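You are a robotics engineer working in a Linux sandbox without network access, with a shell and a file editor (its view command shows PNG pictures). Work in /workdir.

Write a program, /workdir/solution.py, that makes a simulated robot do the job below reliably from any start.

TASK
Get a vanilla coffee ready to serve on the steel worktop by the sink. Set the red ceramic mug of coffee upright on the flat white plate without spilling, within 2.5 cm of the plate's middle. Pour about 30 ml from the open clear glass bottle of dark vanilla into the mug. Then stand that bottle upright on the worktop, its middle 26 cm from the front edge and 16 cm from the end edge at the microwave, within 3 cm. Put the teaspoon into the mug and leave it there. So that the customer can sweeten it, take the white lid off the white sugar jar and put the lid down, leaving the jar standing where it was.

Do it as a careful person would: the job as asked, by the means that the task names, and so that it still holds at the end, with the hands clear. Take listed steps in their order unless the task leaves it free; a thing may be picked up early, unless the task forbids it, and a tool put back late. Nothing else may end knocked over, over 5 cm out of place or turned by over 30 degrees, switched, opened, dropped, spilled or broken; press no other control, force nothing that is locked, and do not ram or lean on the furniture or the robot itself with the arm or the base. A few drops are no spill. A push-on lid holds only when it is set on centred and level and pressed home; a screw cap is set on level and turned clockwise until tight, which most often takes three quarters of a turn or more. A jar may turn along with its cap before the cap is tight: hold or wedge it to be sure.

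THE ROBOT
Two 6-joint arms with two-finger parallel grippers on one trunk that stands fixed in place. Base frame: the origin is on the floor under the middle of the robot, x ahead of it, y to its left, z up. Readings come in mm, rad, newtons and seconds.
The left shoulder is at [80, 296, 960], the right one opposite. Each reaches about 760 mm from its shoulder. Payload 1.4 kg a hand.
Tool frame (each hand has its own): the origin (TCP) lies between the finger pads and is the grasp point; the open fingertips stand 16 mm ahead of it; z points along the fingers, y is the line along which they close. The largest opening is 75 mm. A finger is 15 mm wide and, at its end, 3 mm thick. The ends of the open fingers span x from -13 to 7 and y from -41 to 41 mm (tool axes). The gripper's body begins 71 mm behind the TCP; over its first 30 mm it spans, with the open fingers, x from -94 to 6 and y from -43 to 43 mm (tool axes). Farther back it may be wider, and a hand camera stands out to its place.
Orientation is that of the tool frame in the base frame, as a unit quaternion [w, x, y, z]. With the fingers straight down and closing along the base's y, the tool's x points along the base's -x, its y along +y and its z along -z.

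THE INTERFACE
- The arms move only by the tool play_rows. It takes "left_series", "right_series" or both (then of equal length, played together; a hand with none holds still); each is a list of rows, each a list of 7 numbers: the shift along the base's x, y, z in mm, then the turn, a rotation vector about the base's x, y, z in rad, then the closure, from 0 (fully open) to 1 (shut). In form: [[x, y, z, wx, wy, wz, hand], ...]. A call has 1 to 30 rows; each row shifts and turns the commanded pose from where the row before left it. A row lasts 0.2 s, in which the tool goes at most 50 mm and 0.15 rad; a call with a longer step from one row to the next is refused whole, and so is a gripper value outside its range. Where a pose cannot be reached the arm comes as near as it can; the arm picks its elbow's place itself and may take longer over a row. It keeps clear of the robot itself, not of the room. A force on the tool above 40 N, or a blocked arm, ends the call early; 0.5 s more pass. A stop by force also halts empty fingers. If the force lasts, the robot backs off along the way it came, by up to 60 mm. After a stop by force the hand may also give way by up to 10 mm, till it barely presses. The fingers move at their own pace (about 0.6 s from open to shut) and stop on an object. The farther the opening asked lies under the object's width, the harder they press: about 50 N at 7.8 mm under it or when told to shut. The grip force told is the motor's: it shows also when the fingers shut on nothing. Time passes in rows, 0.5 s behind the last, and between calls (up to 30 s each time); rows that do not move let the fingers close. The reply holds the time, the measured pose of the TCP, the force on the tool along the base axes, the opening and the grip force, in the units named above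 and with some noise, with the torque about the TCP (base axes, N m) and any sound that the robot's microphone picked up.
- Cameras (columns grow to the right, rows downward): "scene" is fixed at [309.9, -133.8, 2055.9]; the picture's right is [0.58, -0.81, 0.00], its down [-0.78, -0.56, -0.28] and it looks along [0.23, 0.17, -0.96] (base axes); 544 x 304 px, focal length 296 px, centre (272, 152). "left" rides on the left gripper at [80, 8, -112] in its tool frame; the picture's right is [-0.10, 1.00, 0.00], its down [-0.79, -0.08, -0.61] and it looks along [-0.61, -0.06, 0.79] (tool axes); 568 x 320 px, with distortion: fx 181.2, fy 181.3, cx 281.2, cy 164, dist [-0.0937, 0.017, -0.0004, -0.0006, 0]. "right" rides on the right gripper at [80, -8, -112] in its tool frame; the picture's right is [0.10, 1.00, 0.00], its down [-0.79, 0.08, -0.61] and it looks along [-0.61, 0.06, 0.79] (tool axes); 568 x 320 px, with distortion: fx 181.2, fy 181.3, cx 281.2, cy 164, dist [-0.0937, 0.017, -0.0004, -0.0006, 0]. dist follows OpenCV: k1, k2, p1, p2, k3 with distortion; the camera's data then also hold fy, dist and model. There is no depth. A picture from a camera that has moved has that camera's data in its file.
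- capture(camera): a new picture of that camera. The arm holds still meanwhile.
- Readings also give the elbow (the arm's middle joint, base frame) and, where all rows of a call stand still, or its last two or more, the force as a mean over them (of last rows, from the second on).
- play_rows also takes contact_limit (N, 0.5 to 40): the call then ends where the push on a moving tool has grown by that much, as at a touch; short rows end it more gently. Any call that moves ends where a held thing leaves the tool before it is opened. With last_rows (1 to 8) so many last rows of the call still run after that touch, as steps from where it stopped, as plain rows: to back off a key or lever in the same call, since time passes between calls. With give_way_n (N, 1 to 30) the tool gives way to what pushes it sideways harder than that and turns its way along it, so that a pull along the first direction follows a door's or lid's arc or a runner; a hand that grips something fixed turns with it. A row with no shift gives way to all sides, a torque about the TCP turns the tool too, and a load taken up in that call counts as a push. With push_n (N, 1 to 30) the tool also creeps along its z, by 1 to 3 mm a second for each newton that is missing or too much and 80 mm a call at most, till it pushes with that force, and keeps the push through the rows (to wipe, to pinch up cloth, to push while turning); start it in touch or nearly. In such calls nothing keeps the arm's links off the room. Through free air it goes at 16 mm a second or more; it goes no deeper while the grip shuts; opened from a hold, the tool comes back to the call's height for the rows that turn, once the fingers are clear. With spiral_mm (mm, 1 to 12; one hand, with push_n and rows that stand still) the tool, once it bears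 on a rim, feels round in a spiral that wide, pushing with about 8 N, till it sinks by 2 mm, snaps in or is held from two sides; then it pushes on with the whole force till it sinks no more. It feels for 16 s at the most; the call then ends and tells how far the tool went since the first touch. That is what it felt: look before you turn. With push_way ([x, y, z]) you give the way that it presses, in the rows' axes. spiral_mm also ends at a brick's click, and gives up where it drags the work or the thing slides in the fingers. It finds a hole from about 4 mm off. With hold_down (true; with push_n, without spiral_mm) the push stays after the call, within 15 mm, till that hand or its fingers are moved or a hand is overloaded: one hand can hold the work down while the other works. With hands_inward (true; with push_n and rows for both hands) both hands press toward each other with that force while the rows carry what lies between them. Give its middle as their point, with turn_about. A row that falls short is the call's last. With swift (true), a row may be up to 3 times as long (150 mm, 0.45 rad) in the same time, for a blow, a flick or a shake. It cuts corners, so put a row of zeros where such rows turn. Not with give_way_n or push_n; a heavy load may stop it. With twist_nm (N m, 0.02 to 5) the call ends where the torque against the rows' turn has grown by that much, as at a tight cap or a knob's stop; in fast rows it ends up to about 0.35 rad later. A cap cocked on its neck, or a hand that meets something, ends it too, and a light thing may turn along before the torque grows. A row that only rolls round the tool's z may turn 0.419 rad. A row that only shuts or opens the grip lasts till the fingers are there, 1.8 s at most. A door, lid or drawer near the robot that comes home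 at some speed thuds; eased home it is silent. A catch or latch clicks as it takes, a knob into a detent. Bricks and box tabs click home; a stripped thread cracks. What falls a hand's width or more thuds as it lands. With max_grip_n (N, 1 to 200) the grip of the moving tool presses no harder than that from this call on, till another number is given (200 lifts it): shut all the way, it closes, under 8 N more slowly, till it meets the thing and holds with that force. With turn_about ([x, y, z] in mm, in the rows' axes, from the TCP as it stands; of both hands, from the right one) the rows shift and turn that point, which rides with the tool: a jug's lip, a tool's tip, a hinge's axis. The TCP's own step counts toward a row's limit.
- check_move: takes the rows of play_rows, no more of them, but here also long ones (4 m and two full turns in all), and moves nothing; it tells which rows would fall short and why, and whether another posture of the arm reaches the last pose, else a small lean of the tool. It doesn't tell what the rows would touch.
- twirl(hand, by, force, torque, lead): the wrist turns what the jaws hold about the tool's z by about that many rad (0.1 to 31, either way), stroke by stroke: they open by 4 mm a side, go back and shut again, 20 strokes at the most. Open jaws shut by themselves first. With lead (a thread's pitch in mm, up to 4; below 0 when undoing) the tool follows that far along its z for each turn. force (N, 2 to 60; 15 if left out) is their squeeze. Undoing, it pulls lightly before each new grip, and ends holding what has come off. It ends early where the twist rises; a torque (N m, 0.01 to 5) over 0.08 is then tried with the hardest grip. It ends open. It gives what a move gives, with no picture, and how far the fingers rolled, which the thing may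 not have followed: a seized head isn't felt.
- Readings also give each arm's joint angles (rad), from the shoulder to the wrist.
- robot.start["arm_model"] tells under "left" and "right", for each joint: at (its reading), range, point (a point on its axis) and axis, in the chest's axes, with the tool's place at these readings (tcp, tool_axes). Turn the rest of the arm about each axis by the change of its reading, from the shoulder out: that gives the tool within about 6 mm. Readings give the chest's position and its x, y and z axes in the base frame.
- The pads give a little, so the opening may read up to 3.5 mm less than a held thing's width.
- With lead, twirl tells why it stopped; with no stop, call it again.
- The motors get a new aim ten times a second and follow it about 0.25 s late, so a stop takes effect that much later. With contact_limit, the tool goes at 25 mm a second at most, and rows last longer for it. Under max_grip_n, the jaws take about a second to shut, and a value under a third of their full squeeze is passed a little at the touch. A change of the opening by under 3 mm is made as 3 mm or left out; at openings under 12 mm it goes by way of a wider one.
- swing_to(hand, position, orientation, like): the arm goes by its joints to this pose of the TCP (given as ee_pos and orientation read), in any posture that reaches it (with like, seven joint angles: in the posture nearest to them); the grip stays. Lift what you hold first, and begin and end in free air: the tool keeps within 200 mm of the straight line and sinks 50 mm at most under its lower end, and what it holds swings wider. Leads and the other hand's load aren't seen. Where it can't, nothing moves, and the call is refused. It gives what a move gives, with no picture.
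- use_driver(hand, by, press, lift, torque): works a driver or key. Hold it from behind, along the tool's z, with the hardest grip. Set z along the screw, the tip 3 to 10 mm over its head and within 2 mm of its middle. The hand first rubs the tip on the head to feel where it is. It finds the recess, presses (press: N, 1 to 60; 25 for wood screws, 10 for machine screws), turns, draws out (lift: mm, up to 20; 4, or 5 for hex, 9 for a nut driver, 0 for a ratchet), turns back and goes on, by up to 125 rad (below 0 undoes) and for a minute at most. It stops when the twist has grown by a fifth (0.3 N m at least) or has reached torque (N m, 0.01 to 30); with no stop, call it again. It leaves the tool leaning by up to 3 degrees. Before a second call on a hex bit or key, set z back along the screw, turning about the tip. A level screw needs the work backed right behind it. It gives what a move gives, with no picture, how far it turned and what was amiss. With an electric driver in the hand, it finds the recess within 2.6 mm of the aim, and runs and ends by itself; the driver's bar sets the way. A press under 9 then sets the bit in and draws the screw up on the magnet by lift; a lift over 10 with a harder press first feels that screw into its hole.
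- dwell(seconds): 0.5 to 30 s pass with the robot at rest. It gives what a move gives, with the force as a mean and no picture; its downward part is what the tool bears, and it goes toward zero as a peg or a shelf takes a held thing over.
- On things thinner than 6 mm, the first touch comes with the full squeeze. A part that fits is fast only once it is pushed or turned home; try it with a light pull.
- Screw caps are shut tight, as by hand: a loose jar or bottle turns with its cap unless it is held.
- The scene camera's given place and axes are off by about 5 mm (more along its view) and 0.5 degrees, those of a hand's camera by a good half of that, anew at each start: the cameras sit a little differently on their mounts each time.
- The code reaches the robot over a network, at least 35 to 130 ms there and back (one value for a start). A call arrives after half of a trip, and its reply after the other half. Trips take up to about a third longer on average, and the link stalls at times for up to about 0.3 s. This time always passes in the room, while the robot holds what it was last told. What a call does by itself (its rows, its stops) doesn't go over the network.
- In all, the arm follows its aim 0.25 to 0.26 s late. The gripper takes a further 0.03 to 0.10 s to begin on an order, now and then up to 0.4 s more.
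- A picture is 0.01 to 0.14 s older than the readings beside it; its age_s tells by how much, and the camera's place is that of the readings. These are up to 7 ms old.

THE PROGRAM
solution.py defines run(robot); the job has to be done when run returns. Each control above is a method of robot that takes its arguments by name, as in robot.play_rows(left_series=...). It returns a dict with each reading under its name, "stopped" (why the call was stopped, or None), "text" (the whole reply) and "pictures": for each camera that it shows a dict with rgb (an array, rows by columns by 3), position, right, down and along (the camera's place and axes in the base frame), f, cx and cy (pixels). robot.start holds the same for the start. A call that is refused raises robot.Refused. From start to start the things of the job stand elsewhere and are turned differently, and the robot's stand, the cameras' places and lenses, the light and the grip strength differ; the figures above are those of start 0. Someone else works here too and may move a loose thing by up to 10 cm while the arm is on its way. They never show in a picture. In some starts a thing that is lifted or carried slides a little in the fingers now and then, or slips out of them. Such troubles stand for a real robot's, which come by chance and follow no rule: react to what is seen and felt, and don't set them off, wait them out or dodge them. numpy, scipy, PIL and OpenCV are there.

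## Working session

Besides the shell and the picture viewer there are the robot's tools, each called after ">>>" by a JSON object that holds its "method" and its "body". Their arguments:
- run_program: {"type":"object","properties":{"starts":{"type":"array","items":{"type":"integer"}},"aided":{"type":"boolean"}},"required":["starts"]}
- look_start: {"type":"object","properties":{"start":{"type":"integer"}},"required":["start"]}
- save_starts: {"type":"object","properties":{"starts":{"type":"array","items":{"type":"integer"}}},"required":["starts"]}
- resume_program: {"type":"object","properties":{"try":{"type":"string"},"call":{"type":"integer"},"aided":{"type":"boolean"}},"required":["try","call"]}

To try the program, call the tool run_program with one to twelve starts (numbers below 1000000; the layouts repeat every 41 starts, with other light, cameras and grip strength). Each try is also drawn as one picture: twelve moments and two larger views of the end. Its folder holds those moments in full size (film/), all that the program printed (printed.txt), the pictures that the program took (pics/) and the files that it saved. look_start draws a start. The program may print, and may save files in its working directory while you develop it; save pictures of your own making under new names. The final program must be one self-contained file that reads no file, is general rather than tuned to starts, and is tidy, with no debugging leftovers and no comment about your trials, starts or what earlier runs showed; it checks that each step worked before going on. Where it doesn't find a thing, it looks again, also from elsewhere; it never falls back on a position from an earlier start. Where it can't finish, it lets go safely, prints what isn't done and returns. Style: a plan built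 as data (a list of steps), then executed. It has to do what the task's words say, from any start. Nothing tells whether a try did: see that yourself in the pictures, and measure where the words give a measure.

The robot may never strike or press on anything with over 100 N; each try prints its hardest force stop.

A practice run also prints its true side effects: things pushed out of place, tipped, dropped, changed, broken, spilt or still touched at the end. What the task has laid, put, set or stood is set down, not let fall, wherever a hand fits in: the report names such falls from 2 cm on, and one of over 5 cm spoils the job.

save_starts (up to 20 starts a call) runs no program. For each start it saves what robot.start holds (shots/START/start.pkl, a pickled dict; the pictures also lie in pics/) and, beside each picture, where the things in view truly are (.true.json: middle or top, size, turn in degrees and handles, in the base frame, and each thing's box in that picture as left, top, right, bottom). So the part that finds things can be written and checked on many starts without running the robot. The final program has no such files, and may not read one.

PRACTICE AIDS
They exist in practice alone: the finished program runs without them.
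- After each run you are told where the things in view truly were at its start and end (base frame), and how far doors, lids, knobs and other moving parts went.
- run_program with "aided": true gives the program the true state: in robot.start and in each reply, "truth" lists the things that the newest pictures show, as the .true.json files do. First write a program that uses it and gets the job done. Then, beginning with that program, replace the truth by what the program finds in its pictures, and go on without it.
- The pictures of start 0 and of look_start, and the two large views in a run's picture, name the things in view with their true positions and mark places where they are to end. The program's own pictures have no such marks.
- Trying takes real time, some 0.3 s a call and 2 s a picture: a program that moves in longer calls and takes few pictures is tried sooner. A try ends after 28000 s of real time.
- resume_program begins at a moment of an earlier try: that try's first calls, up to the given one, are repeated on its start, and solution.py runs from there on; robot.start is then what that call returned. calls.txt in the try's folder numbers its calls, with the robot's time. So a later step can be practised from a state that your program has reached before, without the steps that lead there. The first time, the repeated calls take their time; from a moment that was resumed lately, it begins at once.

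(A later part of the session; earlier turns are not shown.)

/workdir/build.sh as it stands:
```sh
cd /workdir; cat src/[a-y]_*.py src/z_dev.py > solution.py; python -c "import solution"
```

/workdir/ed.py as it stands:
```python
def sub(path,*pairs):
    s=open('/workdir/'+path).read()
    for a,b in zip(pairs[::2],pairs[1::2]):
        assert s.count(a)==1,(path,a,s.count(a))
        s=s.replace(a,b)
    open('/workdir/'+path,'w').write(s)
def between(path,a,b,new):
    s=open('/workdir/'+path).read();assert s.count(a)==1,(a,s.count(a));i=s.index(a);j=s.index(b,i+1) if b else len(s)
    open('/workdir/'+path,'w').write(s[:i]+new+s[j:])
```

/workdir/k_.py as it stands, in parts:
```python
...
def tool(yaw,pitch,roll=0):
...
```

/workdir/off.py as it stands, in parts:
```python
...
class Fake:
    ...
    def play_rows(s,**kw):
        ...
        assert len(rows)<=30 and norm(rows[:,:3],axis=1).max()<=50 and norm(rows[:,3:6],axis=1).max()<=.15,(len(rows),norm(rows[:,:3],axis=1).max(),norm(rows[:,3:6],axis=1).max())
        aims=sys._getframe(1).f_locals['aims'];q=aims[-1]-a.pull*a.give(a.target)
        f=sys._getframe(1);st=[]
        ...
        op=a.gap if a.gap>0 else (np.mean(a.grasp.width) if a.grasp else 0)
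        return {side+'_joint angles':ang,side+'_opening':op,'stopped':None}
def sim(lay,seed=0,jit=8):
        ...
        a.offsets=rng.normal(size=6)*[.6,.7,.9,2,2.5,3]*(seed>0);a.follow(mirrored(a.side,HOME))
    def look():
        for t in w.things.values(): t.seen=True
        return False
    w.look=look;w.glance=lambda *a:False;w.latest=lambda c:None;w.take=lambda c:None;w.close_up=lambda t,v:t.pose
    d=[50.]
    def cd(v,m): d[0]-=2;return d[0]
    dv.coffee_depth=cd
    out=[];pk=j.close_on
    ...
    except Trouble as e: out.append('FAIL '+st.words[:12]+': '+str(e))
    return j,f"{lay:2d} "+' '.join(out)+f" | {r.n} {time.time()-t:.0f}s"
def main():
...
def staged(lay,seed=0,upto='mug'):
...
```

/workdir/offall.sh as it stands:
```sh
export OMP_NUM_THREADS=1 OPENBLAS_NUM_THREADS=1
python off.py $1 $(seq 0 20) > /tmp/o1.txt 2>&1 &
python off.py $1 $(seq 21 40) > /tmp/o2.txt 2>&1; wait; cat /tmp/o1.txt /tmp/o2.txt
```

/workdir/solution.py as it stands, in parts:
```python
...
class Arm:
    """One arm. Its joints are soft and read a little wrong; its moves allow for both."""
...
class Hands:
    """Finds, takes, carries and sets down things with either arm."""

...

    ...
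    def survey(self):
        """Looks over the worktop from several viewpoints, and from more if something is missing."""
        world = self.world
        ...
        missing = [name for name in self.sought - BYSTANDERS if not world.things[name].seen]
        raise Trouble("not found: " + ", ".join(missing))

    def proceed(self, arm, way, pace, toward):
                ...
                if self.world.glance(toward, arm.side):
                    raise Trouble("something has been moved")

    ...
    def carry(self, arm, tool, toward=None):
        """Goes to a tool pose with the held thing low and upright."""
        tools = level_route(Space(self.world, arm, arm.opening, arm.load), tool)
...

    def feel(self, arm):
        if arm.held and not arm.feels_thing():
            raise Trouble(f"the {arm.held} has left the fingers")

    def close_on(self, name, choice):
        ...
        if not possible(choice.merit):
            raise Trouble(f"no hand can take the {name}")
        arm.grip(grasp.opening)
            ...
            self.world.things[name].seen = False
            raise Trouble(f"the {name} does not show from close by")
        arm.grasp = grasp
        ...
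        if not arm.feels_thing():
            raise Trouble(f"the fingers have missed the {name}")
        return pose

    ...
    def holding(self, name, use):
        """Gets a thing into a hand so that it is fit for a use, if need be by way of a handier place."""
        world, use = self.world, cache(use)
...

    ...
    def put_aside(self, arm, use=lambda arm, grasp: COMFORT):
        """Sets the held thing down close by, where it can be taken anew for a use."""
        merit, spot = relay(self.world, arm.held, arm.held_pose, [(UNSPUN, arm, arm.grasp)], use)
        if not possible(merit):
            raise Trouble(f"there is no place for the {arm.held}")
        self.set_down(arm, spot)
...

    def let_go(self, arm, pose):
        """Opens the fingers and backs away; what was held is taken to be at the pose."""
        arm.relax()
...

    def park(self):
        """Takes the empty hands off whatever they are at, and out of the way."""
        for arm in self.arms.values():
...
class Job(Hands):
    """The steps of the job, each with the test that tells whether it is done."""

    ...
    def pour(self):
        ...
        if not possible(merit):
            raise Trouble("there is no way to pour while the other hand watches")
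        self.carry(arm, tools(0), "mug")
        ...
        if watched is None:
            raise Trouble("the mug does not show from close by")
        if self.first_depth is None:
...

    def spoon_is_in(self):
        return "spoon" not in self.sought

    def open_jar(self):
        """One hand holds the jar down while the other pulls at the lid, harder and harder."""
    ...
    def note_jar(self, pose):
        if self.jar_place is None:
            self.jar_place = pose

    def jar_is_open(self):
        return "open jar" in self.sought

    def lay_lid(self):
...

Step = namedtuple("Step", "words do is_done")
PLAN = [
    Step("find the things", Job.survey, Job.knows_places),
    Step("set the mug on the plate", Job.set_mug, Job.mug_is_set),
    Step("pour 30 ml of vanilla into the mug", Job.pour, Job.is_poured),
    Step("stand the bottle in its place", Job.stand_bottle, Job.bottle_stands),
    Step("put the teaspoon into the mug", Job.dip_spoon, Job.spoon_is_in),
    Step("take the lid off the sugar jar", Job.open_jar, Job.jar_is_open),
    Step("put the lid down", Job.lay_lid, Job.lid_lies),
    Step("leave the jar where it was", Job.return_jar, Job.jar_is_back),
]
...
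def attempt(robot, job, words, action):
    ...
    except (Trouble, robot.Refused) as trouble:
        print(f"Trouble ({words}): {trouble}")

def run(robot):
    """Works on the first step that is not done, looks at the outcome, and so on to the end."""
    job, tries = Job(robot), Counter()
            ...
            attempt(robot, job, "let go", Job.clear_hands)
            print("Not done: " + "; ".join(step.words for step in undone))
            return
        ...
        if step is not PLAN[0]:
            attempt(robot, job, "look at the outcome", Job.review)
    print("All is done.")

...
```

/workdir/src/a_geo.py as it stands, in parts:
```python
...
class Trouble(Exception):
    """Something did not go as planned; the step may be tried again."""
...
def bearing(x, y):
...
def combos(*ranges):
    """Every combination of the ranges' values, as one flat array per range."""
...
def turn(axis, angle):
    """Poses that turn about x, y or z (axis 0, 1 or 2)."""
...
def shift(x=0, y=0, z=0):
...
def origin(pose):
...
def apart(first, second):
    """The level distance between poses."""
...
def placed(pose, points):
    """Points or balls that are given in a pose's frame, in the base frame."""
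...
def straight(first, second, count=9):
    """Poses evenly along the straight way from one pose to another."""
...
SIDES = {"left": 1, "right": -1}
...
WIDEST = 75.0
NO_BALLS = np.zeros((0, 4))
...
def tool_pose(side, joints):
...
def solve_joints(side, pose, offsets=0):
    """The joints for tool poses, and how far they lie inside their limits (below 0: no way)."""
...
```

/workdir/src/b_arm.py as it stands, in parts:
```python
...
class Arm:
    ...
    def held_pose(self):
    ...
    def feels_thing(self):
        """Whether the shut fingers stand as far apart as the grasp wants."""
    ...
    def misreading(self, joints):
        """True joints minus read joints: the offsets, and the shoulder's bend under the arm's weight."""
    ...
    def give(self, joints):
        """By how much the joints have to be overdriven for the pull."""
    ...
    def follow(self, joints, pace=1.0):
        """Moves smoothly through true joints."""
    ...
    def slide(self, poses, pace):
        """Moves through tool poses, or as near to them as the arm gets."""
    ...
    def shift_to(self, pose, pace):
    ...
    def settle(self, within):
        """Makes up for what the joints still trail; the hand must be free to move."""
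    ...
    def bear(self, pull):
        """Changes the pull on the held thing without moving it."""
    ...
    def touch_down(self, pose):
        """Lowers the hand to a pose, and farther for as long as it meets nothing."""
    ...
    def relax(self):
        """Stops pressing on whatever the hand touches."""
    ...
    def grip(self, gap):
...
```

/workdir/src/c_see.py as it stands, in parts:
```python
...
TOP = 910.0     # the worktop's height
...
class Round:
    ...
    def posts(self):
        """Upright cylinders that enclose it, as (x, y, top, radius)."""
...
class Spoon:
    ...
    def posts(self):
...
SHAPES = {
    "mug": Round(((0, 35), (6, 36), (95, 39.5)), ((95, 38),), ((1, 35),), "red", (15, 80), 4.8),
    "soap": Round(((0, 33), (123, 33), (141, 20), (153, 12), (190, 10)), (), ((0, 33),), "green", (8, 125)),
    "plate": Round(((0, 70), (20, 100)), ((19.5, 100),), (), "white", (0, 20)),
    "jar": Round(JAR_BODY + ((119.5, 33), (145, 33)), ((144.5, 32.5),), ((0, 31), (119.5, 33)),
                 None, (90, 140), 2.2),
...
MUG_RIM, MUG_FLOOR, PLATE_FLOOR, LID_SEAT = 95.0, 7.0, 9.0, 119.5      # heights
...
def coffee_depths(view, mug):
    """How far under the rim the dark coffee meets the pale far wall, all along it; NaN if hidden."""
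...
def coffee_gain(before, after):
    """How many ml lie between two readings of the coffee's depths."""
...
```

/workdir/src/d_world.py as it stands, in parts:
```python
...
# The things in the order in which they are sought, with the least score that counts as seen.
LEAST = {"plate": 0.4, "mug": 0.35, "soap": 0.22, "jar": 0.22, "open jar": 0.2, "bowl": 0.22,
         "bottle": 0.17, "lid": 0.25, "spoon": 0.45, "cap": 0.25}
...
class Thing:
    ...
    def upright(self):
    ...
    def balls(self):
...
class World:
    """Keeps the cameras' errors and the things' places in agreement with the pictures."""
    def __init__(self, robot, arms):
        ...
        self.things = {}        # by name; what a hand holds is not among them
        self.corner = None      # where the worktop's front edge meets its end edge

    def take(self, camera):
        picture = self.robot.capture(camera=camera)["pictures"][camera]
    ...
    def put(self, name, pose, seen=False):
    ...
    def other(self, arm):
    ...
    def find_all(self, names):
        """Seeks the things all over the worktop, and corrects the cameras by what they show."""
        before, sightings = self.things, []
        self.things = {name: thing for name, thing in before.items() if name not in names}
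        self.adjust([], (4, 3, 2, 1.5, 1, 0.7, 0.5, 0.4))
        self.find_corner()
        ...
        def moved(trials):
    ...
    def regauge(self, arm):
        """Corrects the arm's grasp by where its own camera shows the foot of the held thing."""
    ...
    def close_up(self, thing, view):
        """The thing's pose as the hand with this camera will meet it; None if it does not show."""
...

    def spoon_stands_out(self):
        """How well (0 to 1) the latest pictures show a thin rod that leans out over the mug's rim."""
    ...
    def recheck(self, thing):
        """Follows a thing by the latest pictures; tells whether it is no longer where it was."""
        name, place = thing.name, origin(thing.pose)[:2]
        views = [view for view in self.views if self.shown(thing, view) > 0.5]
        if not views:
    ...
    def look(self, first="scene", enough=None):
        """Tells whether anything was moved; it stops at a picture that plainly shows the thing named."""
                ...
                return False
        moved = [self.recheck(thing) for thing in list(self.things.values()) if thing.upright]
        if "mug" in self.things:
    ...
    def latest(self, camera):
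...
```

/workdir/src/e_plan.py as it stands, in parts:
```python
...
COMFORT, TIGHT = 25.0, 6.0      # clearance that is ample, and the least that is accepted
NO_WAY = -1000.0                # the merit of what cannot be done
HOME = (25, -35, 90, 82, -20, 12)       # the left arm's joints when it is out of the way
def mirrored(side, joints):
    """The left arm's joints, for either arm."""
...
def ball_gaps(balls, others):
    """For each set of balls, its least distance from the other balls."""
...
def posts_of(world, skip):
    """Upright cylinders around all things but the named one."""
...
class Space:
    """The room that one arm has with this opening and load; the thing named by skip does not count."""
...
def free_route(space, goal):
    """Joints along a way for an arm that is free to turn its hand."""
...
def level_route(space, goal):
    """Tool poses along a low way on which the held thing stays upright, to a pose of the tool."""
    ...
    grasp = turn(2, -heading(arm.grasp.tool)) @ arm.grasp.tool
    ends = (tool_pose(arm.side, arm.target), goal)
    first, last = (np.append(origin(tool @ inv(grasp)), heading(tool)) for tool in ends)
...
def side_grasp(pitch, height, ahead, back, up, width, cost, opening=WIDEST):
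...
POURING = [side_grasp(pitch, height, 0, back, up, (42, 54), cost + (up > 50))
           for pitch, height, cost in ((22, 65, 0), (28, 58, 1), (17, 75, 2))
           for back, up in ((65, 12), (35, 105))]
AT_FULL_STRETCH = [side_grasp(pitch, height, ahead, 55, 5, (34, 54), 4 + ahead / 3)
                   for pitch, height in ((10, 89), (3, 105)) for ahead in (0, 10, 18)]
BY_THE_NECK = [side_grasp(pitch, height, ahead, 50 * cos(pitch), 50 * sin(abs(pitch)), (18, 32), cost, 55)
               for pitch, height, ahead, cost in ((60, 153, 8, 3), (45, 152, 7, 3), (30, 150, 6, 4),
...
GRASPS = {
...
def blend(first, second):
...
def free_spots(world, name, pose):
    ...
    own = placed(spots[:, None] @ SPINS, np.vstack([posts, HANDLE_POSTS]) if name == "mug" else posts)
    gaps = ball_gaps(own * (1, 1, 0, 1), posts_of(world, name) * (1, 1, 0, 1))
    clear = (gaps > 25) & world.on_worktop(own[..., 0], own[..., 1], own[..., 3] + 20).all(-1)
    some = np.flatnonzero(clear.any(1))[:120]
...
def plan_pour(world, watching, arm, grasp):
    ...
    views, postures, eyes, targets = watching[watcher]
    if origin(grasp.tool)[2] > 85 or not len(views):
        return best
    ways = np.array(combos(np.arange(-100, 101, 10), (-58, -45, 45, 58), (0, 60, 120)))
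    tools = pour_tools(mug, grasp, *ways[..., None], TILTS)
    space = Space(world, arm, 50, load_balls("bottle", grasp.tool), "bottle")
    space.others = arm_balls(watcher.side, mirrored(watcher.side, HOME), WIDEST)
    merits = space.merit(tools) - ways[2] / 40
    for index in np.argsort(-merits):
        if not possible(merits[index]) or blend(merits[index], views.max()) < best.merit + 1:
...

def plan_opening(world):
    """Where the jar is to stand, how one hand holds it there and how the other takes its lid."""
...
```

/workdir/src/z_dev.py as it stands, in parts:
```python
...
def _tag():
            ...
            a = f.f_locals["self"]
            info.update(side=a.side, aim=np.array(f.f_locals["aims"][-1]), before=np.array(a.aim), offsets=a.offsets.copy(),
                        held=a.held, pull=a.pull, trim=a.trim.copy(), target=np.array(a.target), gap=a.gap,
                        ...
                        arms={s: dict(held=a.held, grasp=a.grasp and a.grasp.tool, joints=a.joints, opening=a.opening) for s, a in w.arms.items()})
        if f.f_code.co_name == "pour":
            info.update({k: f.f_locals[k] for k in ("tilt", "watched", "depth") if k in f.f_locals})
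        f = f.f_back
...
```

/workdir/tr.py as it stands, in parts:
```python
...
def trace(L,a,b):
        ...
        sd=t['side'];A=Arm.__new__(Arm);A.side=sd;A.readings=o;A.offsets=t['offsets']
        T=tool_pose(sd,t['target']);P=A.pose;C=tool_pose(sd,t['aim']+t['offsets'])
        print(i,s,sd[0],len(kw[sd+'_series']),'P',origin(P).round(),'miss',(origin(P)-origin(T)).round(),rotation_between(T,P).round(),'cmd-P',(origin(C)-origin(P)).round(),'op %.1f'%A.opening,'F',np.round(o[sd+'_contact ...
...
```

View /workdir/v/a.png

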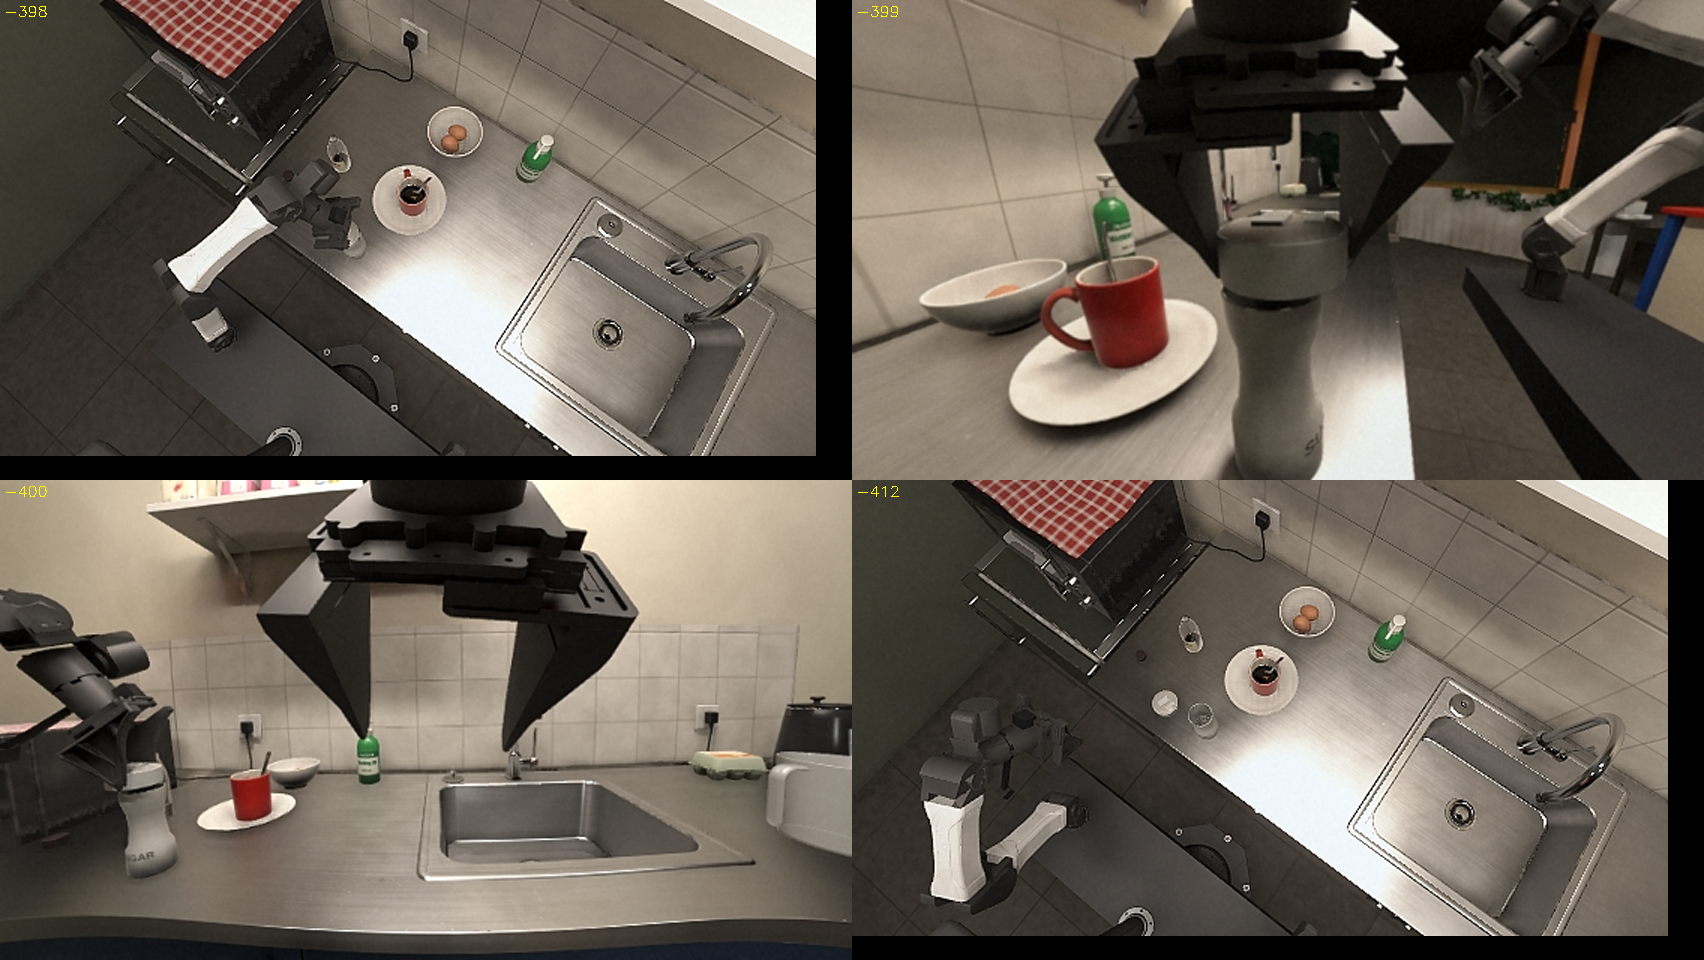

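```bash
cd /workdir; python - <<'E'
from ed import *
# world
sub('src/d_world.py','''        self.corner = None      # where the worktop's front edge meets its end edge
''','''        self.corner = None      # where the worktop's front edge meets its end edge
        self.jar_place = None   # where the jar stood when it was first touched
''','''        before, sightings = self.things, []
        self.things = {name: thing for name, thing in before.items() if name not in names}
''','''        if "spoon" in self.things:
            self.recheck(self.things["spoon"])
        before, sightings, names = self.things, [], names - ({"spoon"} if self.spoon_is_in() else set())
        self.things = {name: thing for name, thing in before.items() if name not in names}
''','''    def spoon_stands_out(self):''','''    def spoon_is_in(self):
        return "spoon" in self.things and self.things["spoon"].seen and not self.things["spoon"].upright

    def spoon_stands_out(self):''','''        name, place = thing.name, origin(thing.pose)[:2]
''','''        if not thing.upright:
            thing.seen = thing.seen or self.spoon_stands_out() > 0.5
            return False
        name, place = thing.name, origin(thing.pose)[:2]
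''','''for thing in list(self.things.values()) if thing.upright]''','''for thing in list(self.things.values())]''')
# plan
sub('src/e_plan.py','''    gaps = ball_gaps(own * (1, 1, 0, 1), posts_of(world, name) * (1, 1, 0, 1))
''','''    taken = [posts_of(world, name)] + [arm.balls() for arm in world.arms.values() if arm.held not in (None, name)]
    if world.jar_place is not None and "jar" not in name:
        taken.append(placed(world.jar_place, SHAPES["jar"].posts()))
    gaps = ball_gaps(own * (1, 1, 0, 1), np.vstack(taken) * (1, 1, 0, 1))
''','''    ends = (tool_pose(arm.side, arm.target), goal)''','''    ends = (arm.wanted, goal)''',
'''           for pitch, height, cost in ((22, 65, 0), (28, 58, 1), (17, 75, 2))
           for back, up in ((65, 12), (35, 105))]
AT_FULL_STRETCH = [side_grasp(pitch, height, ahead, 55, 5, (34, 54), 4 + ahead / 3)
                   for pitch, height in ((10, 89), (3, 105)) for ahead in (0, 10, 18)]
''','''           for pitch, height, cost in ((22, 65, 0), (28, 58, 1), (17, 75, 2), (13, 83, 4))
           for back, up in ((65, 12), (35, 105))]
AT_FULL_STRETCH = [side_grasp(pitch, height, ahead, 55, 5, (34, 54), 5 + ahead / 3)
                   for pitch, height in ((10, 89), (3, 105)) for ahead in (0, 10, 18)]
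''','''    if origin(grasp.tool)[2] > 85 or not len(views):
        return best
    ways = np.array(combos(np.arange(-100, 101, 10), (-58, -45, 45, 58), (0, 60, 120)))
''','''    if grasp.tool[2, 3] > 90 or norm(grasp.tool[:2, 3]) > 9 or not len(views):
        return best
    ways = np.array(combos(np.arange(-100, 101, 10), (-76, -68, -58, -45, 45, 58, 68, 76), (0, 60, 120)))
''','''    merits = space.merit(tools) - ways[2] / 40
''','''    merits = space.merit(tools) - ways[2] / 40 - np.maximum(np.abs(ways[1]) - 58, 0) / 3
''')
between('src/e_plan.py','def plan_opening(',None,'''def plan_opening(world, jar):
    """Where one hand is to stand the jar and hold it, how it takes it, and how the other takes its lid."""
    places = np.concatenate([[jar], free_spots(world, "jar", jar)[0][:80]])
    count = len(SPINS)
    best = (NO_WAY,)
    for holder, grasp in product(world.arms.values(), GRASPS["lid"]):
        puller, grasp = world.other(holder), grasp.moved(shift(z=LID_SEAT))
        holds = reach(world, "jar", places, holder, HOLDING)
        pulls = reach(world, "jar", places, puller, grasp)
        holds[1:] = blend(holds[1:], holds[0].max()) - apart(places[1:], jar)[:, None] / 50 - 10
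        for across in count // 2 + np.arange(-2, 3):
            merits = blend(holds, np.roll(pulls, -across, 1)) - grasp.cost - (across - count // 2) ** 2
            place, spin = np.unravel_index(merits.argmax(), merits.shape)
            first = SPINS[holds[0].argmax() if place else spin]
            if merits.max() > best[0]:
                best = (merits.max(), places[place] @ SPINS[spin] @ inv(first),
                        Choice(merits.max(), holder, HOLDING.moved(first)),
                        Choice(merits.max(), puller, grasp.moved(first @ SPINS[across])))
    if not possible(best[0]):
        raise Trouble("the two hands cannot meet at the jar")
    return best[1:]
''')
E
cat > src/f_job.py <<'E'


# ---------------------------------------------------------------- handling things

VIEWPOINTS = ((10, 0, 62, 83, -35, 38), (-35, 8, 60, 83, 20, -25))
OTHER_VIEWPOINTS = ((-5, 22, 85, 80, -25, 25), (-25, 25, 88, 80, 10, -10))
BYSTANDERS = {"soap", "bowl", "cap"}


class Hands:
    """Finds, takes, carries and sets down things with either arm."""

    def __init__(self, robot):
        readings = dict(robot.start)
        self.arms = {side: Arm(robot, side, readings) for side in SIDES}
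        self.world = World(robot, self.arms)
        self.sought = {"plate", "mug", "jar", "bottle", "spoon"} | BYSTANDERS

    def in_sight(self, name):
        return name in self.world.things and self.world.things[name].seen

    def place_of(self, name):
        if not self.in_sight(name):
            raise Trouble(f"the {name} is not in sight")
        return self.world.things[name].pose

    def missing(self):
        held = {arm.held for arm in self.arms.values()}
        return sorted(name for name in self.sought - BYSTANDERS - held if not self.in_sight(name))

    def knows_places(self):
        return not self.missing()

    def survey(self):
        """Looks over the worktop from several viewpoints, and from more if something is missing."""
        world = self.world
        if world.things:
            self.clear_hands()
        else:
            for arm in self.arms.values():
                rise = straight(arm.pose, shift(z=1110 - arm.pose[2, 3]) @ arm.pose, 5)[1:]
                arm.follow(np.vstack([solve_joints(arm.side, rise)[0], mirrored(arm.side, HOME)]))
        world.views = [world.take(camera) for camera in world.cameras]
        for viewpoints in (VIEWPOINTS, OTHER_VIEWPOINTS):
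            for arm in self.arms.values():
                for joints in viewpoints:
                    arm.follow(mirrored(arm.side, joints))
                    world.views.append(world.take(arm.side))
                arm.follow(mirrored(arm.side, HOME))
            world.find_all(self.sought - {arm.held for arm in self.arms.values()})
            if self.knows_places():
                return
        raise Trouble("not found: " + ", ".join(self.missing()))

    def proceed(self, arm, way, pace, toward):
        """Follows joints; on the way toward a thing it stops to see that this is still in place."""
        places = origin(tool_pose(arm.side, way))
        stops = [np.argmax(norm(places - places[-1], axis=1) < left) for left in (170, 80) if toward]
        for part in filter(len, np.split(way, stops)):
            arm.follow(part, pace)
            self.feel(arm)
            arm.settle(5 if arm.grasp and (part[-1] == way[-1]).all() else 12)
            if toward and self.world.look("scene" if arm.held else arm.side, toward):
                raise Trouble("something has been moved")

    def travel(self, arm, joints, toward=None):
        way = free_route(Space(self.world, arm, max(arm.opening, arm.gap), arm.load), joints)
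        self.proceed(arm, way, 0.5 if arm.held else 0.85, toward)

    def carry(self, arm, tool, toward=None):
        """Goes to a tool pose with the held thing low and upright."""
        if not arm.pull:
            self.lift(arm)
        tools = level_route(Space(self.world, arm, arm.opening, arm.load), tool)
        self.proceed(arm, solve_joints(arm.side, tools)[0], 0.35, toward)

    def feel(self, arm):
        if arm.held and not arm.feels_thing():
            raise Trouble(f"the {arm.held} has left the fingers")

    def close_on(self, name, choice):
        """Brings the chosen hand to a thing and shuts it; tells the thing's pose as the hand saw it."""
        merit, arm, grasp = choice
        if not possible(merit):
            raise Trouble(f"no hand can take the {name}")
        arm.gap = grasp.opening
        self.travel(arm, solve_joints(arm.side, self.place_of(name) @ grasp.standoff)[0], name)
        pose = self.world.close_up(self.world.things[name], self.world.latest(arm.side))
        if pose is None:
            self.world.things[name].seen = False
            raise Trouble(f"the {name} does not show from close by")
        arm.grasp = grasp
        _, halfway, there = pose @ straight(grasp.standoff, grasp.tool, 3)
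        arm.shift_to(halfway, 0.3)
        arm.settle(3)
        if name == "spoon":
            arm.touch_down(there)
        else:
            arm.shift_to(there, 0.25)
            arm.settle(3)
        arm.grip(0)
        if not arm.feels_thing():
            raise Trouble(f"the fingers have missed the {name}")
        return pose

    def pick(self, name, choice):
        self.close_on(name, choice)
        choice.arm.held = self.world.things.pop(name).name
        self.lift(choice.arm)
        return choice.arm

    def lift(self, arm):
        """Takes the weight of the held thing and raises it a little."""
        arm.pull = SHAPES[arm.held].weight
        arm.shift_to(arm.held_pose @ arm.grasp.lifted, 0.25)
        self.feel(arm)
        arm.settle(8)

    def holding(self, name, use):
        """Gets a thing into a hand so that it is fit for a use, if need be by way of a handier place."""
        world, use = self.world, cache(use)
        for arm in self.arms.values():
            if arm.held == name:
                if possible(np.ravel(use(arm, arm.grasp))[0]):
                    return arm
                self.put_aside(arm, use)
        self.clear_hands()
        pose = self.place_of(name)
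        choice = choose(world, name, use)
        if choice.merit < 5 and "jar" not in name:
            merit, spot = relay(world, name, pose, takings(world, name), use)
            if merit > choice.merit + 5:
                self.set_down(self.pick(name, choose(world, name, partial(reach, world, name, spot))), spot)
                self.review()
                choice = choose(world, name, use)
        return self.pick(name, choice)

    def stand(self, name, goal, toward=None):
        """Stands a thing with its middle at a goal, turned as is handiest."""
        arm = self.holding(name, lambda arm, grasp: reach(self.world, name, goal, arm, grasp).max())
        spin = SPINS[reach(self.world, name, goal, arm, arm.grasp).argmax()]
        self.set_down(arm, goal @ spin @ inv(middle_of(name)), toward)

    def lower(self, arm, goal, toward=None):
        """Carries the held thing to a pose and lowers it until it stands."""
        self.carry(arm, goal @ arm.grasp.lifted, toward)
        if arm.held == "mug":
            self.world.regauge(arm)
        arm.touch_down(goal @ arm.grasp.tool)

    def set_down(self, arm, goal, toward=None):
        self.lower(arm, goal, toward)
        self.let_go(arm, goal)

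    def put_aside(self, arm, use=lambda arm, grasp: COMFORT):
        """Sets the held thing down close by, where it can be taken anew for a use."""
        merit, spot = relay(self.world, arm.held, arm.held_pose, [(UNSPUN, arm, arm.grasp)], use)
        if not possible(merit):
            raise Trouble(f"there is no place for the {arm.held}")
        self.set_down(arm, spot)
        self.review()

    def let_go(self, arm, pose):
        """Opens the fingers and backs away; what was held is taken to be at the pose."""
        arm.relax()
        if arm.held:
            self.world.put(arm.held, pose)
        arm.held = None
        arm.grip(arm.grasp.opening)
        away, arm.grasp = arm.held_pose @ arm.grasp.standoff, None
        arm.shift_to(away, 0.3)

    def park(self):
        """Takes the empty hands off whatever they are at, and out of the way."""
        for arm in self.arms.values():
            if arm.grasp and not (arm.held and arm.feels_thing()):
                fallen = shift(*origin(arm.held_pose)[:2], TOP) @ turn(2, bearing(*arm.held_pose[:2, 0]))
                self.let_go(arm, fallen)
        for arm in self.arms.values():
            if not arm.held and np.abs(arm.joints - mirrored(arm.side, HOME)).max() > 12:
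                arm.gap = WIDEST
                self.travel(arm, mirrored(arm.side, HOME))

    def review(self):
        self.park()
        self.world.look()

    def clear_hands(self):
        self.park()
        for arm in self.arms.values():
            if arm.held:
                self.put_aside(arm)


def middle_of(name):
    """A thing's middle in its own frame; the mug's handle draws it a little off the axis."""
    return shift(8 * (name == "mug"))


# ---------------------------------------------------------------- the job

VANILLA = 30.0                  # ml
FLOW = 4.0                      # ml that leave the bottle for each further degree of tilt
BOTTLE_GOAL = (260, -160)       # from the worktop's corner


class Job(Hands):
    """The steps of the job, each with the test that tells whether it is done."""

    def __init__(self, robot):
        super().__init__(robot)
        self.poured = 0.0

    def stands_at(self, name, goal, within):
        return self.in_sight(name) and apart(self.place_of(name) @ middle_of(name), goal) < within

    def set_mug(self):
        self.stand("mug", shift(*origin(self.place_of("plate"))[:2], TOP + PLATE_FLOOR), "plate")

    def mug_is_set(self):
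        return self.in_sight("plate") and self.stands_at("mug", self.place_of("plate"), 14)

    def pour(self):
        """Takes the bottle to the mug, and the other hand to where its camera sees the coffee."""
        world, mug = self.world, self.place_of("mug")

        def planner():
            return cache(partial(plan_pour, world, {arm: lookouts(world, arm) for arm in self.arms.values()}))

        def use(arm, grasp):
            onward = reach(world, "bottle", self.bottle_goal(), arm, grasp).max()
            return plan(arm, grasp).merit - 4 * (not possible(onward))
        plan = planner()
        arm = self.holding("bottle", use)
        if self.place_of("mug") is not mug:
            plan = planner()
        watcher, (merit, tools, lookout) = world.other(arm), plan(arm, arm.grasp)
        if not possible(merit):
            raise Trouble("there is no way to pour while the other hand watches")
        self.carry(arm, tools(0), "mug")
        self.travel(watcher, lookout, "mug")
        watched = world.close_up(world.things["mug"], world.latest(watcher.side))
        if watched is None:
            raise Trouble("the mug does not show from close by")
        self.dose(arm, tools, lambda: coffee_depths(world.take(watcher.side), watched))

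    def dose(self, arm, tools, depths):
        """Tips the bottle ever farther, and back a little after each time to see what has come out."""
        before, earlier, tilt = depths(), self.poured, 60.0
        try:
            arm.slide(tools(np.linspace(0, tilt - 7, 12)), 0.6)
            while self.poured < VANILLA - 2.5 and tilt < TILTS[-1]:
                arm.settle(8)
                tilt += 3 if self.poured < earlier + 3 else min(VANILLA - self.poured, 9) / FLOW
                arm.slide(tools(np.array([tilt])), 0.7)
                arm.slide(tools(np.array([tilt - 7])), 1.0)
                self.feel(arm)
                self.poured = earlier + coffee_gain(before, depths())
        finally:
            arm.slide(tools(np.linspace(tilt - 7, 0, 16)), 0.6)

    def is_poured(self):
        return self.poured > VANILLA - 7

    def bottle_goal(self):
        return shift(*(self.world.corner + BOTTLE_GOAL), TOP)

    def stand_bottle(self):
        self.stand("bottle", self.bottle_goal())

    def bottle_stands(self):
        return self.in_sight("bottle") and self.stands_at("bottle", self.bottle_goal(), 18)

    def dip_spoon(self):
        world = self.world
        self.place_of("mug")
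        arm = self.holding("spoon", lambda arm, grasp: dippings(world, arm, grasp)[0].max())
        merits, spoons = dippings(world, arm, arm.grasp)
        spoon = spoons[merits.argmax()]
        self.travel(arm, solve_joints(arm.side, shift(z=RIM_CLEARANCE) @ spoon @ arm.grasp.tool)[0], "mug")
        arm.touch_down(spoon @ arm.grasp.tool)
        self.feel(arm)
        if arm.held_pose[2, 3] > spoon[2, 3] + 35:
            raise Trouble("the spoon has not gone into the mug")
        self.let_go(arm, spoon)

    def spoon_is_in(self):
        return self.world.spoon_is_in()

    def open_jar(self):
        """One hand holds the jar down, where both can get at it, and the other takes the lid off."""
        world = self.world
        self.clear_hands()
        stood = self.place_of("jar")
        place, hold, pull = plan_opening(world, stood)
        holder, puller, carried = hold.arm, pull.arm, apart(place, stood) > 1
        self.close_on("jar", hold)
        if world.jar_place is None:
            world.jar_place = stood
        if carried:
            holder.held = world.things.pop("jar").name
            self.lower(holder, place)
            holder.relax()
            holder.held = None
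            world.put("jar", place, True)
        self.pull_lid(holder, puller, self.close_on("jar", pull))
        self.sought = self.sought - {"jar"} | {"open jar", "lid"}
        puller.held, puller.grasp = "lid", puller.grasp.moved(shift(z=-LID_SEAT))
        del world.things["jar"]
        holder.held = "open jar"
        if carried:
            holder.relax()
        else:
            self.let_go(holder, place)

    def pull_lid(self, holder, puller, jar):
        """Pulls at the lid, harder and harder, and lifts it clear of the jar."""
        def spread():
            return puller.pose[2, 3] - holder.pose[2, 3]
        shut = spread()
        for force, arm in product((6, 9, 12, 16, 20, 25, 30), (holder, puller)):
            arm.bear(force if arm is puller else -force)
            if "heard: pop" in arm.readings["text"] or spread() > shut + 12:
                break
        puller.pull = SHAPES["lid"].weight
        puller.slide(shift(z=45) @ jar @ puller.grasp.tool, 0.3)
        puller.settle(10)
        if spread() < shut + 25 or not puller.feels_thing():
            raise Trouble("the lid has not come off in the fingers")

    def jar_is_open(self):
        return "open jar" in self.sought

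    def lay_lid(self):
        for arm in self.arms.values():
            if arm.held == "lid":
                self.put_aside(arm)

    def lid_lies(self):
        return self.in_sight("lid")

    def return_jar(self):
        name, place = "open jar" if self.jar_is_open() else "jar", self.world.jar_place
        self.set_down(self.holding(name, partial(reach, self.world, name, place)), place)

    def jar_is_back(self):
        place = self.world.jar_place
        return place is None or any(self.stands_at(name, place, 20) for name in ("jar", "open jar"))


Step = namedtuple("Step", "words do is_done")
PLAN = [
    Step("find the things", Job.survey, Job.knows_places),
    Step("set the mug on the plate", Job.set_mug, Job.mug_is_set),
    Step("pour 30 ml of vanilla into the mug", Job.pour, Job.is_poured),
    Step("stand the bottle in its place", Job.stand_bottle, Job.bottle_stands),
    Step("put the teaspoon into the mug", Job.dip_spoon, Job.spoon_is_in),
    Step("take the lid off the sugar jar", Job.open_jar, Job.jar_is_open),
    Step("put the lid down", Job.lay_lid, Job.lid_lies),
    Step("leave the jar where it was", Job.return_jar, Job.jar_is_back),
]
TRIES = 6


def attempt(robot, job, words, action):
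    try:
        action(job)
    except (Trouble, robot.Refused) as trouble:
        print(f"Trouble ({words}): {trouble}")


def run(robot):
    """Works on the first step that is not done, looks at the outcome, and so on to the end."""
    job, tries = Job(robot), Counter()
    while step := next((step for step in PLAN if tries[step] < TRIES and not step.is_done(job)), None):
        tries[step] += 1
        attempt(robot, job, step.words, step.do)
        if step is not PLAN[0]:
            attempt(robot, job, "look at the outcome", Job.review)
    attempt(robot, job, "let go", Job.clear_hands)
    undone = [step.words for step in PLAN[1:] if not step.is_done(job)]
    print("Not done: " + "; ".join(undone) if undone else "All is done.")
E
python - <<'E'
from ed import *
sub('off.py','''aims=sys._getframe(1).f_locals['aims'];q=aims[-1]-a.pull*a.give(a.target)''','''q=sys._getframe(1).f_locals['commands'][-1]-a.lead-a.give(a.target)''',
"'stopped':None}","'stopped':None,'text':''}",
"""    def look():
        for t in w.things.values(): t.seen=True
        return False
    w.look=look;w.glance=lambda *a:False;""","""    def look(*a):
        for t in w.things.values(): t.seen=True
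        return False
    w.look=look;w.regauge=lambda a:None;""",
"""    def cd(v,m): d[0]-=2;return d[0]
    dv.coffee_depth=cd""","""    def cd(v,m): d[0]-=2;return np.full(20,d[0])
    dv.coffee_depths=cd""","""f" | {r.n} {time""","""f" | {r.n} {r.rows} {time""")
sub('src/z_dev.py','''aim=np.array(f.f_locals["aims"][-1]), before=np.array(a.aim)''','''aim=np.array(f.f_locals["commands"][-1]), before=np.array(a.command), lead=np.array(a.lead)''',
'''        if f.f_code.co_name == "pour":
            info.update({k: f.f_locals[k] for k in ("tilt", "watched", "depth") if k in f.f_locals})''','''        if f.f_code.co_name in ("pour", "dose"):
            info.update({k: f.f_locals[k] for k in ("tilt", "watched") if k in f.f_locals})''')
sub('tr.py',"C=tool_pose(sd,t['aim']+t['offsets'])","C=tool_pose(sd,t['aim']+A.misreading(t['aim']))")
E
python off.py 0 0 1 4
```

```text
 0 mugL35:22 botL10:13 spoR70:23 spoR90:10 jarR25:14 jarL50:14 | 110 862 17s
 1 mugR50:25 botL17:12 botL45:22 spoR90:11 jarR25:5 jarL50:5 | 119 875 30s
 4 mugR35:23 mugL35:10 botL10:9 spoL42:19 spoL55:-848 FAIL put the teas: no hand can take the spoon | 79 628 9s
```

```bash
cd /workdir; python - <<'E'
from ed import *
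sub('src/f_job.py','''            if merit > choice.merit + 5:''','''            if possible(merit) and merit > choice.merit + 5:''')
E
cat > dbg2.py <<'E'
from off import *
from collections import Counter
for lay in map(int,sys.argv[1:]):
    j,w,L,R=staged(lay);w.put('bottle',j.bottle_goal(),True)
    print(lay,'corner',w.corner,{n:origin(t.pose)[:2].round() for n,t in w.things.items()})
    for a in(L,R):
        print(a.side,[round(dippings(w,a,g)[0].max()) for g in GRASPS['spoon']])
E
python dbg2.py 4 8 29; bash offall.sh 0
```

```text
4 corner [450. 500.] {'plate': array([680.,  16.]), 'mug': array([680.,  16.]), 'jar': array([577., 259.]), 'bottle': array([710., 340.]), 'spoon': array([537., -58.]), 'cap': array([600., 430.]), 'soap': array([1000., -100.]), 'bowl': array([950., 120.])}
left [10, 6, 8, -1000, -1000, -1000, -1000, -1000, -1000, -1000]
right [9, 6, -1000, -1000, -1000, -1000, -1000, -1000, -1000, -1000]
8 corner [450. 600.] {'plate': array([705.,  56.]), 'mug': array([705.,  56.]), 'jar': array([564., 294.]), 'bottle': array([710., 440.]), 'spoon': array([490.,  23.]), 'cap': array([600., 530.]), 'soap': array([1000.,    0.]), 'bowl': array([950., 220.])}
left [10, 6, 8, -1000, -1000, -1000, -1000, -1000, -1000, -1000]
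right [7, -1000, -1000, -1000, -1000, -1000, -1000, -1000, -1000, -1000]
29 corner [350. 400.] {'plate': array([698., -47.]), 'mug': array([698., -47.]), 'jar': array([491.,  88.]), 'bottle': array([610., 240.]), 'spoon': array([525., -33.]), 'cap': array([500., 330.]), 'soap': array([ 900., -200.]), 'bowl': array([850.,  20.])}
left [-1000, -1000, -1000, -1000, -1000, -1000, -1000, -1000, -1000, -1000]
right [10, 6, 8, -1000, -1000, -1000, -1000, -1000, -1000, -1000]
 0 mugL35:22 botL10:13 spoR70:23 spoR90:10 jarR25:14 jarL50:14 | 110 862 16s
 1 mugR50:25 botL17:12 botL45:22 spoR90:11 jarR25:5 jarL50:5 | 119 875 33s
 2 mugR50:25 botL17:17 spoR80:8 jarR25:5 jarL50:5 | 106 848 25s
 3 mugR25:18 botL10:10 spoR90:12 jarR25:5 jarL50:5 | 109 914 11s
 4 mugR35:23 mugL35:10 botL10:9 spoL42:-851 FAIL put the teas: no hand can take the spoon | 64 532 10s
 5 mugR35:23 botL30:20 botL22:15 spoR70:9 jarR25:6 jarL50:6 | 121 978 26s
 6 mugR35:23 botL17:19 botR22:17 spoR80:9 jarR25:15 jarL50:15 | 111 903 19s
 7 mugR50:25 botL17:15 spoR90:12 jarR25:7 jarL50:7 | 105 836 77s
 8 mugL24:8 botL17:9 spoL55:-849 FAIL put the teas: no hand can take the spoon | 51 441 5s
 9 mugR35:23 botL-6:8 botL17:14 spoR80:24 spoR90:12 jarR25:5 jarL50:5 FAIL put the lid : the left hand is held back | 124 1005 34s
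10 mugR35:23 botL-6:16 botR22:16 spoR90:11 jarR25:15 jarL50:15 FAIL put the lid : the left hand is held back | 107 900 23s
11 mugR35:23 botL22:18 spoR90:11 jarR25:6 jarL50:6 | 107 872 13s
12 mugR35:23 botR22:15 botL45:22 spoR80:10 jarR25:5 jarL50:5 | 119 943 16s
13 mugR35:23 botL17:14 spoR90:11 jarR25:15 jarL50:15 | 96 792 11s
14 mugR50:25 botL17:17 spoR90:12 jarR25:5 jarL50:5 | 106 824 23s
15 mugR35:23 botL28:18 spoR55:21 spoR90:12 jarR25:6 jarL50:6 | 121 948 14s
16 mugR50:25 botL13:16 spoR55:17 spoR90:11 jarL25:15 jarR50:15 | 111 843 32s
17 mugR25:18 botR22:17 spoR70:9 jarL25:15 jarR50:15 | 97 810 13s
18 mugR35:22 botL17:19 spoR55:22 spoR70:9 jarR25:15 jarL50:15 | 112 865 16s
19 mugR35:23 botL13:12 spoR80:24 spoR90:12 jarR25:11 jarL50:11 | 112 869 14s
20 mugR50:25 botL22:15 spoR90:11 jarL25:11 jarR42:11 | 97 790 12s
21 mugR35:23 botL17:14 spoR80:10 jarL25:15 jarR50:15 | 94 701 13s
22 mugR50:25 botL17:16 spoR90:12 jarR25:11 jarL50:11 | 96 747 25s
23 mugR35:23 botR22:14 botL22:22 spoR90:12 jarL25:6 jarR50:6 | 119 949 29s
24 mugR50:25 botL17:16 spoR80:10 jarR25:6 jarL50:6 | 106 840 40s
25 mugR50:25 botL-6:16 botR22:17 spoR80:7 jarL25:15 jarR50:15 | 115 1025 17s
26 mugR50:25 botL17:14 spoR90:11 jarR25:14 jarL50:14 | 95 731 75s
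27 mugR35:23 botL-6:10 botR22:19 spoR90:10 jarL25:15 jarR50:15 | 109 897 25s
28 mugR50:25 botL22:19 spoR90:12 jarR25:6 jarL50:6 | 105 831 20s
29 mugR50:23 mugR35:12 botL22:24 botR10:9 botL22:25 spoR70:23 spoR90:11 jarR25:14 jarL50:14 FAIL put the lid : the left hand is held back | 153 1254 35s
30 mugR35:23 botR-6:7 botL17:12 spoR90:12 jarL25:5 jarR50:5 | 123 1011 37s
31 mugL25:6 botL22:13 spoL90:10 jarR25:9 jarL42:9 | 96 812 15s
32 mugR35:23 botL10:7 spoR80:24 spoR90:12 jarR25:15 jarL50:15 | 109 822 14s
33 mugR50:25 botL30:20 botL17:18 spoR90:12 jarL25:6 jarR50:6 | 119 910 35s
34 mugR50:25 botL22:9 botL45:22 spoR80:9 jarR25:-0 jarL42:-0 opeL25:18 | 135 1059 39s
35 mugR35:23 botL17:17 spoR80:24 spoR90:12 jarR25:5 jarL50:5 | 121 952 27s
36 mugR50:25 botL17:17 spoR90:12 jarL25:14 jarR42:14 | 95 729 15s
37 mugR25:18 botL-6:16 botR22:13 spoR70:22 spoR90:12 jarL25:10 jarR42:10 | 127 1050 19s
38 mugL35:23 botL10:11 spoL42:16 spoR90:11 jarR25:10 jarL42:10 | 112 916 12s
39 mugR50:25 botL17:16 spoR80:8 jarR25:14 jarL50:14 | 95 715 10s
40 mugR35:23 botL22:15 spoR90:10 jarR25:15 jarL50:15 | 97 770 10s
```

```bash
cd /workdir; python - <<'E'
from ed import *
sub('src/d_world.py','''        self.jar_place = None   # where the jar stood when it was first touched
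''','''        self.kept_free = NO_BALLS       # room in which nothing is to be put aside
''')
sub('src/e_plan.py','''    if world.jar_place is not None and "jar" not in name:
        taken.append(placed(world.jar_place, SHAPES["jar"].posts()))
    gaps = ball_gaps(own * (1, 1, 0, 1), np.vstack(taken) * (1, 1, 0, 1))
''','''    gaps = ball_gaps(own * (1, 1, 0, 1), np.vstack([*taken, world.kept_free]) * (1, 1, 0, 1))
''')
sub('src/f_job.py','''        self.poured = 0.0

''','''        self.poured = 0.0
        self.jar_place = None       # where the jar stood when it was first touched

''','''        if world.jar_place is None:
            world.jar_place = stood
        if carried:
            holder.held = world.things.pop("jar").name
''','''        if self.jar_place is None:
            self.jar_place = stood
        if carried:
            holder.held = world.things.pop("jar").name
            world.kept_free = holder.balls()
''','''        name, place = "open jar" if self.jar_is_open() else "jar", self.world.jar_place
        self.set_down(self.holding(name, partial(reach, self.world, name, place)), place)
''','''        name = "open jar" if self.jar_is_open() else "jar"
        self.set_down(self.holding(name, partial(reach, self.world, name, self.jar_place)), self.jar_place)
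''','''        place = self.world.jar_place
        return place is None or any(self.stands_at(name, place, 20) for name in ("jar", "open jar"))
''','''        return self.jar_place is None or any(self.stands_at(name, self.jar_place, 20) for name in ("jar", "open jar"))
''')
E
cat > dbg3.py <<'E'
from off import *
import cProfile,pstats,traceback
lay=int(sys.argv[1])
o=dv.Trouble.__init__
def init(s,*a):
    o(s,*a);print(''.join(traceback.format_stack(limit=7)[:-1]))
    f=sys._getframe(1)
    if 'self' in f.f_locals and isinstance(f.f_locals['self'],Arm): a=f.f_locals['self'];print(a.target,a.joints,a.trim)
dv.Trouble.__init__=init
pr=cProfile.Profile();pr.enable();print(sim(lay,int(sys.argv[2]))[1]);pr.disable()
if len(sys.argv)>3: pstats.Stats(pr).sort_stats('cumtime').print_stats(22)
E
python dbg3.py 10 0; python dbg3.py 7 0 p | cut -c1-150 | tail -26
```

```text
  File "/workdir/src/f_job.py", line 160, in put_aside
    self.set_down(arm, spot)
  File "/workdir/src/f_job.py", line 152, in set_down
    self.lower(arm, goal, toward)
  File "/workdir/src/f_job.py", line 146, in lower
    self.carry(arm, goal @ arm.grasp.lifted, toward)
  File "/workdir/src/f_job.py", line 75, in carry
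    self.proceed(arm, solve_joints(arm.side, tools)[0], 0.35, toward)
  File "/workdir/src/f_job.py", line 62, in proceed
    arm.settle(5 if arm.grasp and (part[-1] == way[-1]).all() else 12)
  File "/workdir/src/b_arm.py", line 125, in settle
    raise Trouble(f"the {self.side} hand is held back")

[-24.   12.2 104.1  23.7   1.   -1.2] [-24.   12.1 104.1  35.3   1.   -1.2] [-0.  -0.  -0.  11.5  0.  -0. ]
10 mugR35:23 botL-6:16 botR22:16 spoR90:11 jarR25:15 jarL50:15 FAIL put the lid : the left hand is held back | 107 900 20s

   ncalls  tottime  percall  cumtime  percall filename:lineno(function)
        1    0.001    0.001   61.062   61.062 /workdir/off.py:18(sim)
        1    0.000    0.000   54.017   54.017 /workdir/src/f_job.py:224(pour)
        5    0.000    0.000   53.038   10.608 /workdir/src/f_job.py:119(holding)
        3    0.001    0.000   52.563   17.521 /workdir/src/e_plan.py:303(choose)
       33    0.311    0.009   51.650    1.565 /workdir/src/e_plan.py:376(plan_pour)
       32    0.001    0.000   51.492    1.609 /workdir/src/f_job.py:231(use)
      951   28.561    0.030   40.006    0.042 /workdir/src/e_plan.py:48(sight_gaps)
     2116    4.055    0.002   12.421    0.006 /workdir/src/e_plan.py:42(ball_gaps)
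    31335   10.663    0.000   10.663    0.000 {method 'reduce' of 'numpy.ufunc' objects}
     1165    0.171    0.000    7.812    0.007 /workdir/src/e_plan.py:75(gaps)
      959    0.043    0.000    6.116    0.006 /workdir/src/e_plan.py:89(comfort)
      955    0.020    0.000    5.984    0.006 {method 'sum' of 'numpy.ndarray' objects}
      167    0.060    0.000    5.626    0.034 /workdir/src/e_plan.py:99(merit)
     2148    5.177    0.002    5.177    0.002 {built-in method scipy.spatial._distance_pybind.cdist_euclidean}
    10213    0.054    0.000    4.535    0.000 {method 'min' of 'numpy.ndarray' objects}
      141    0.026    0.000    4.532    0.032 /workdir/src/e_plan.py:288(reach)
    16602    0.022    0.000    4.078    0.000 {method 'clip' of 'numpy.ndarray' objects}
```

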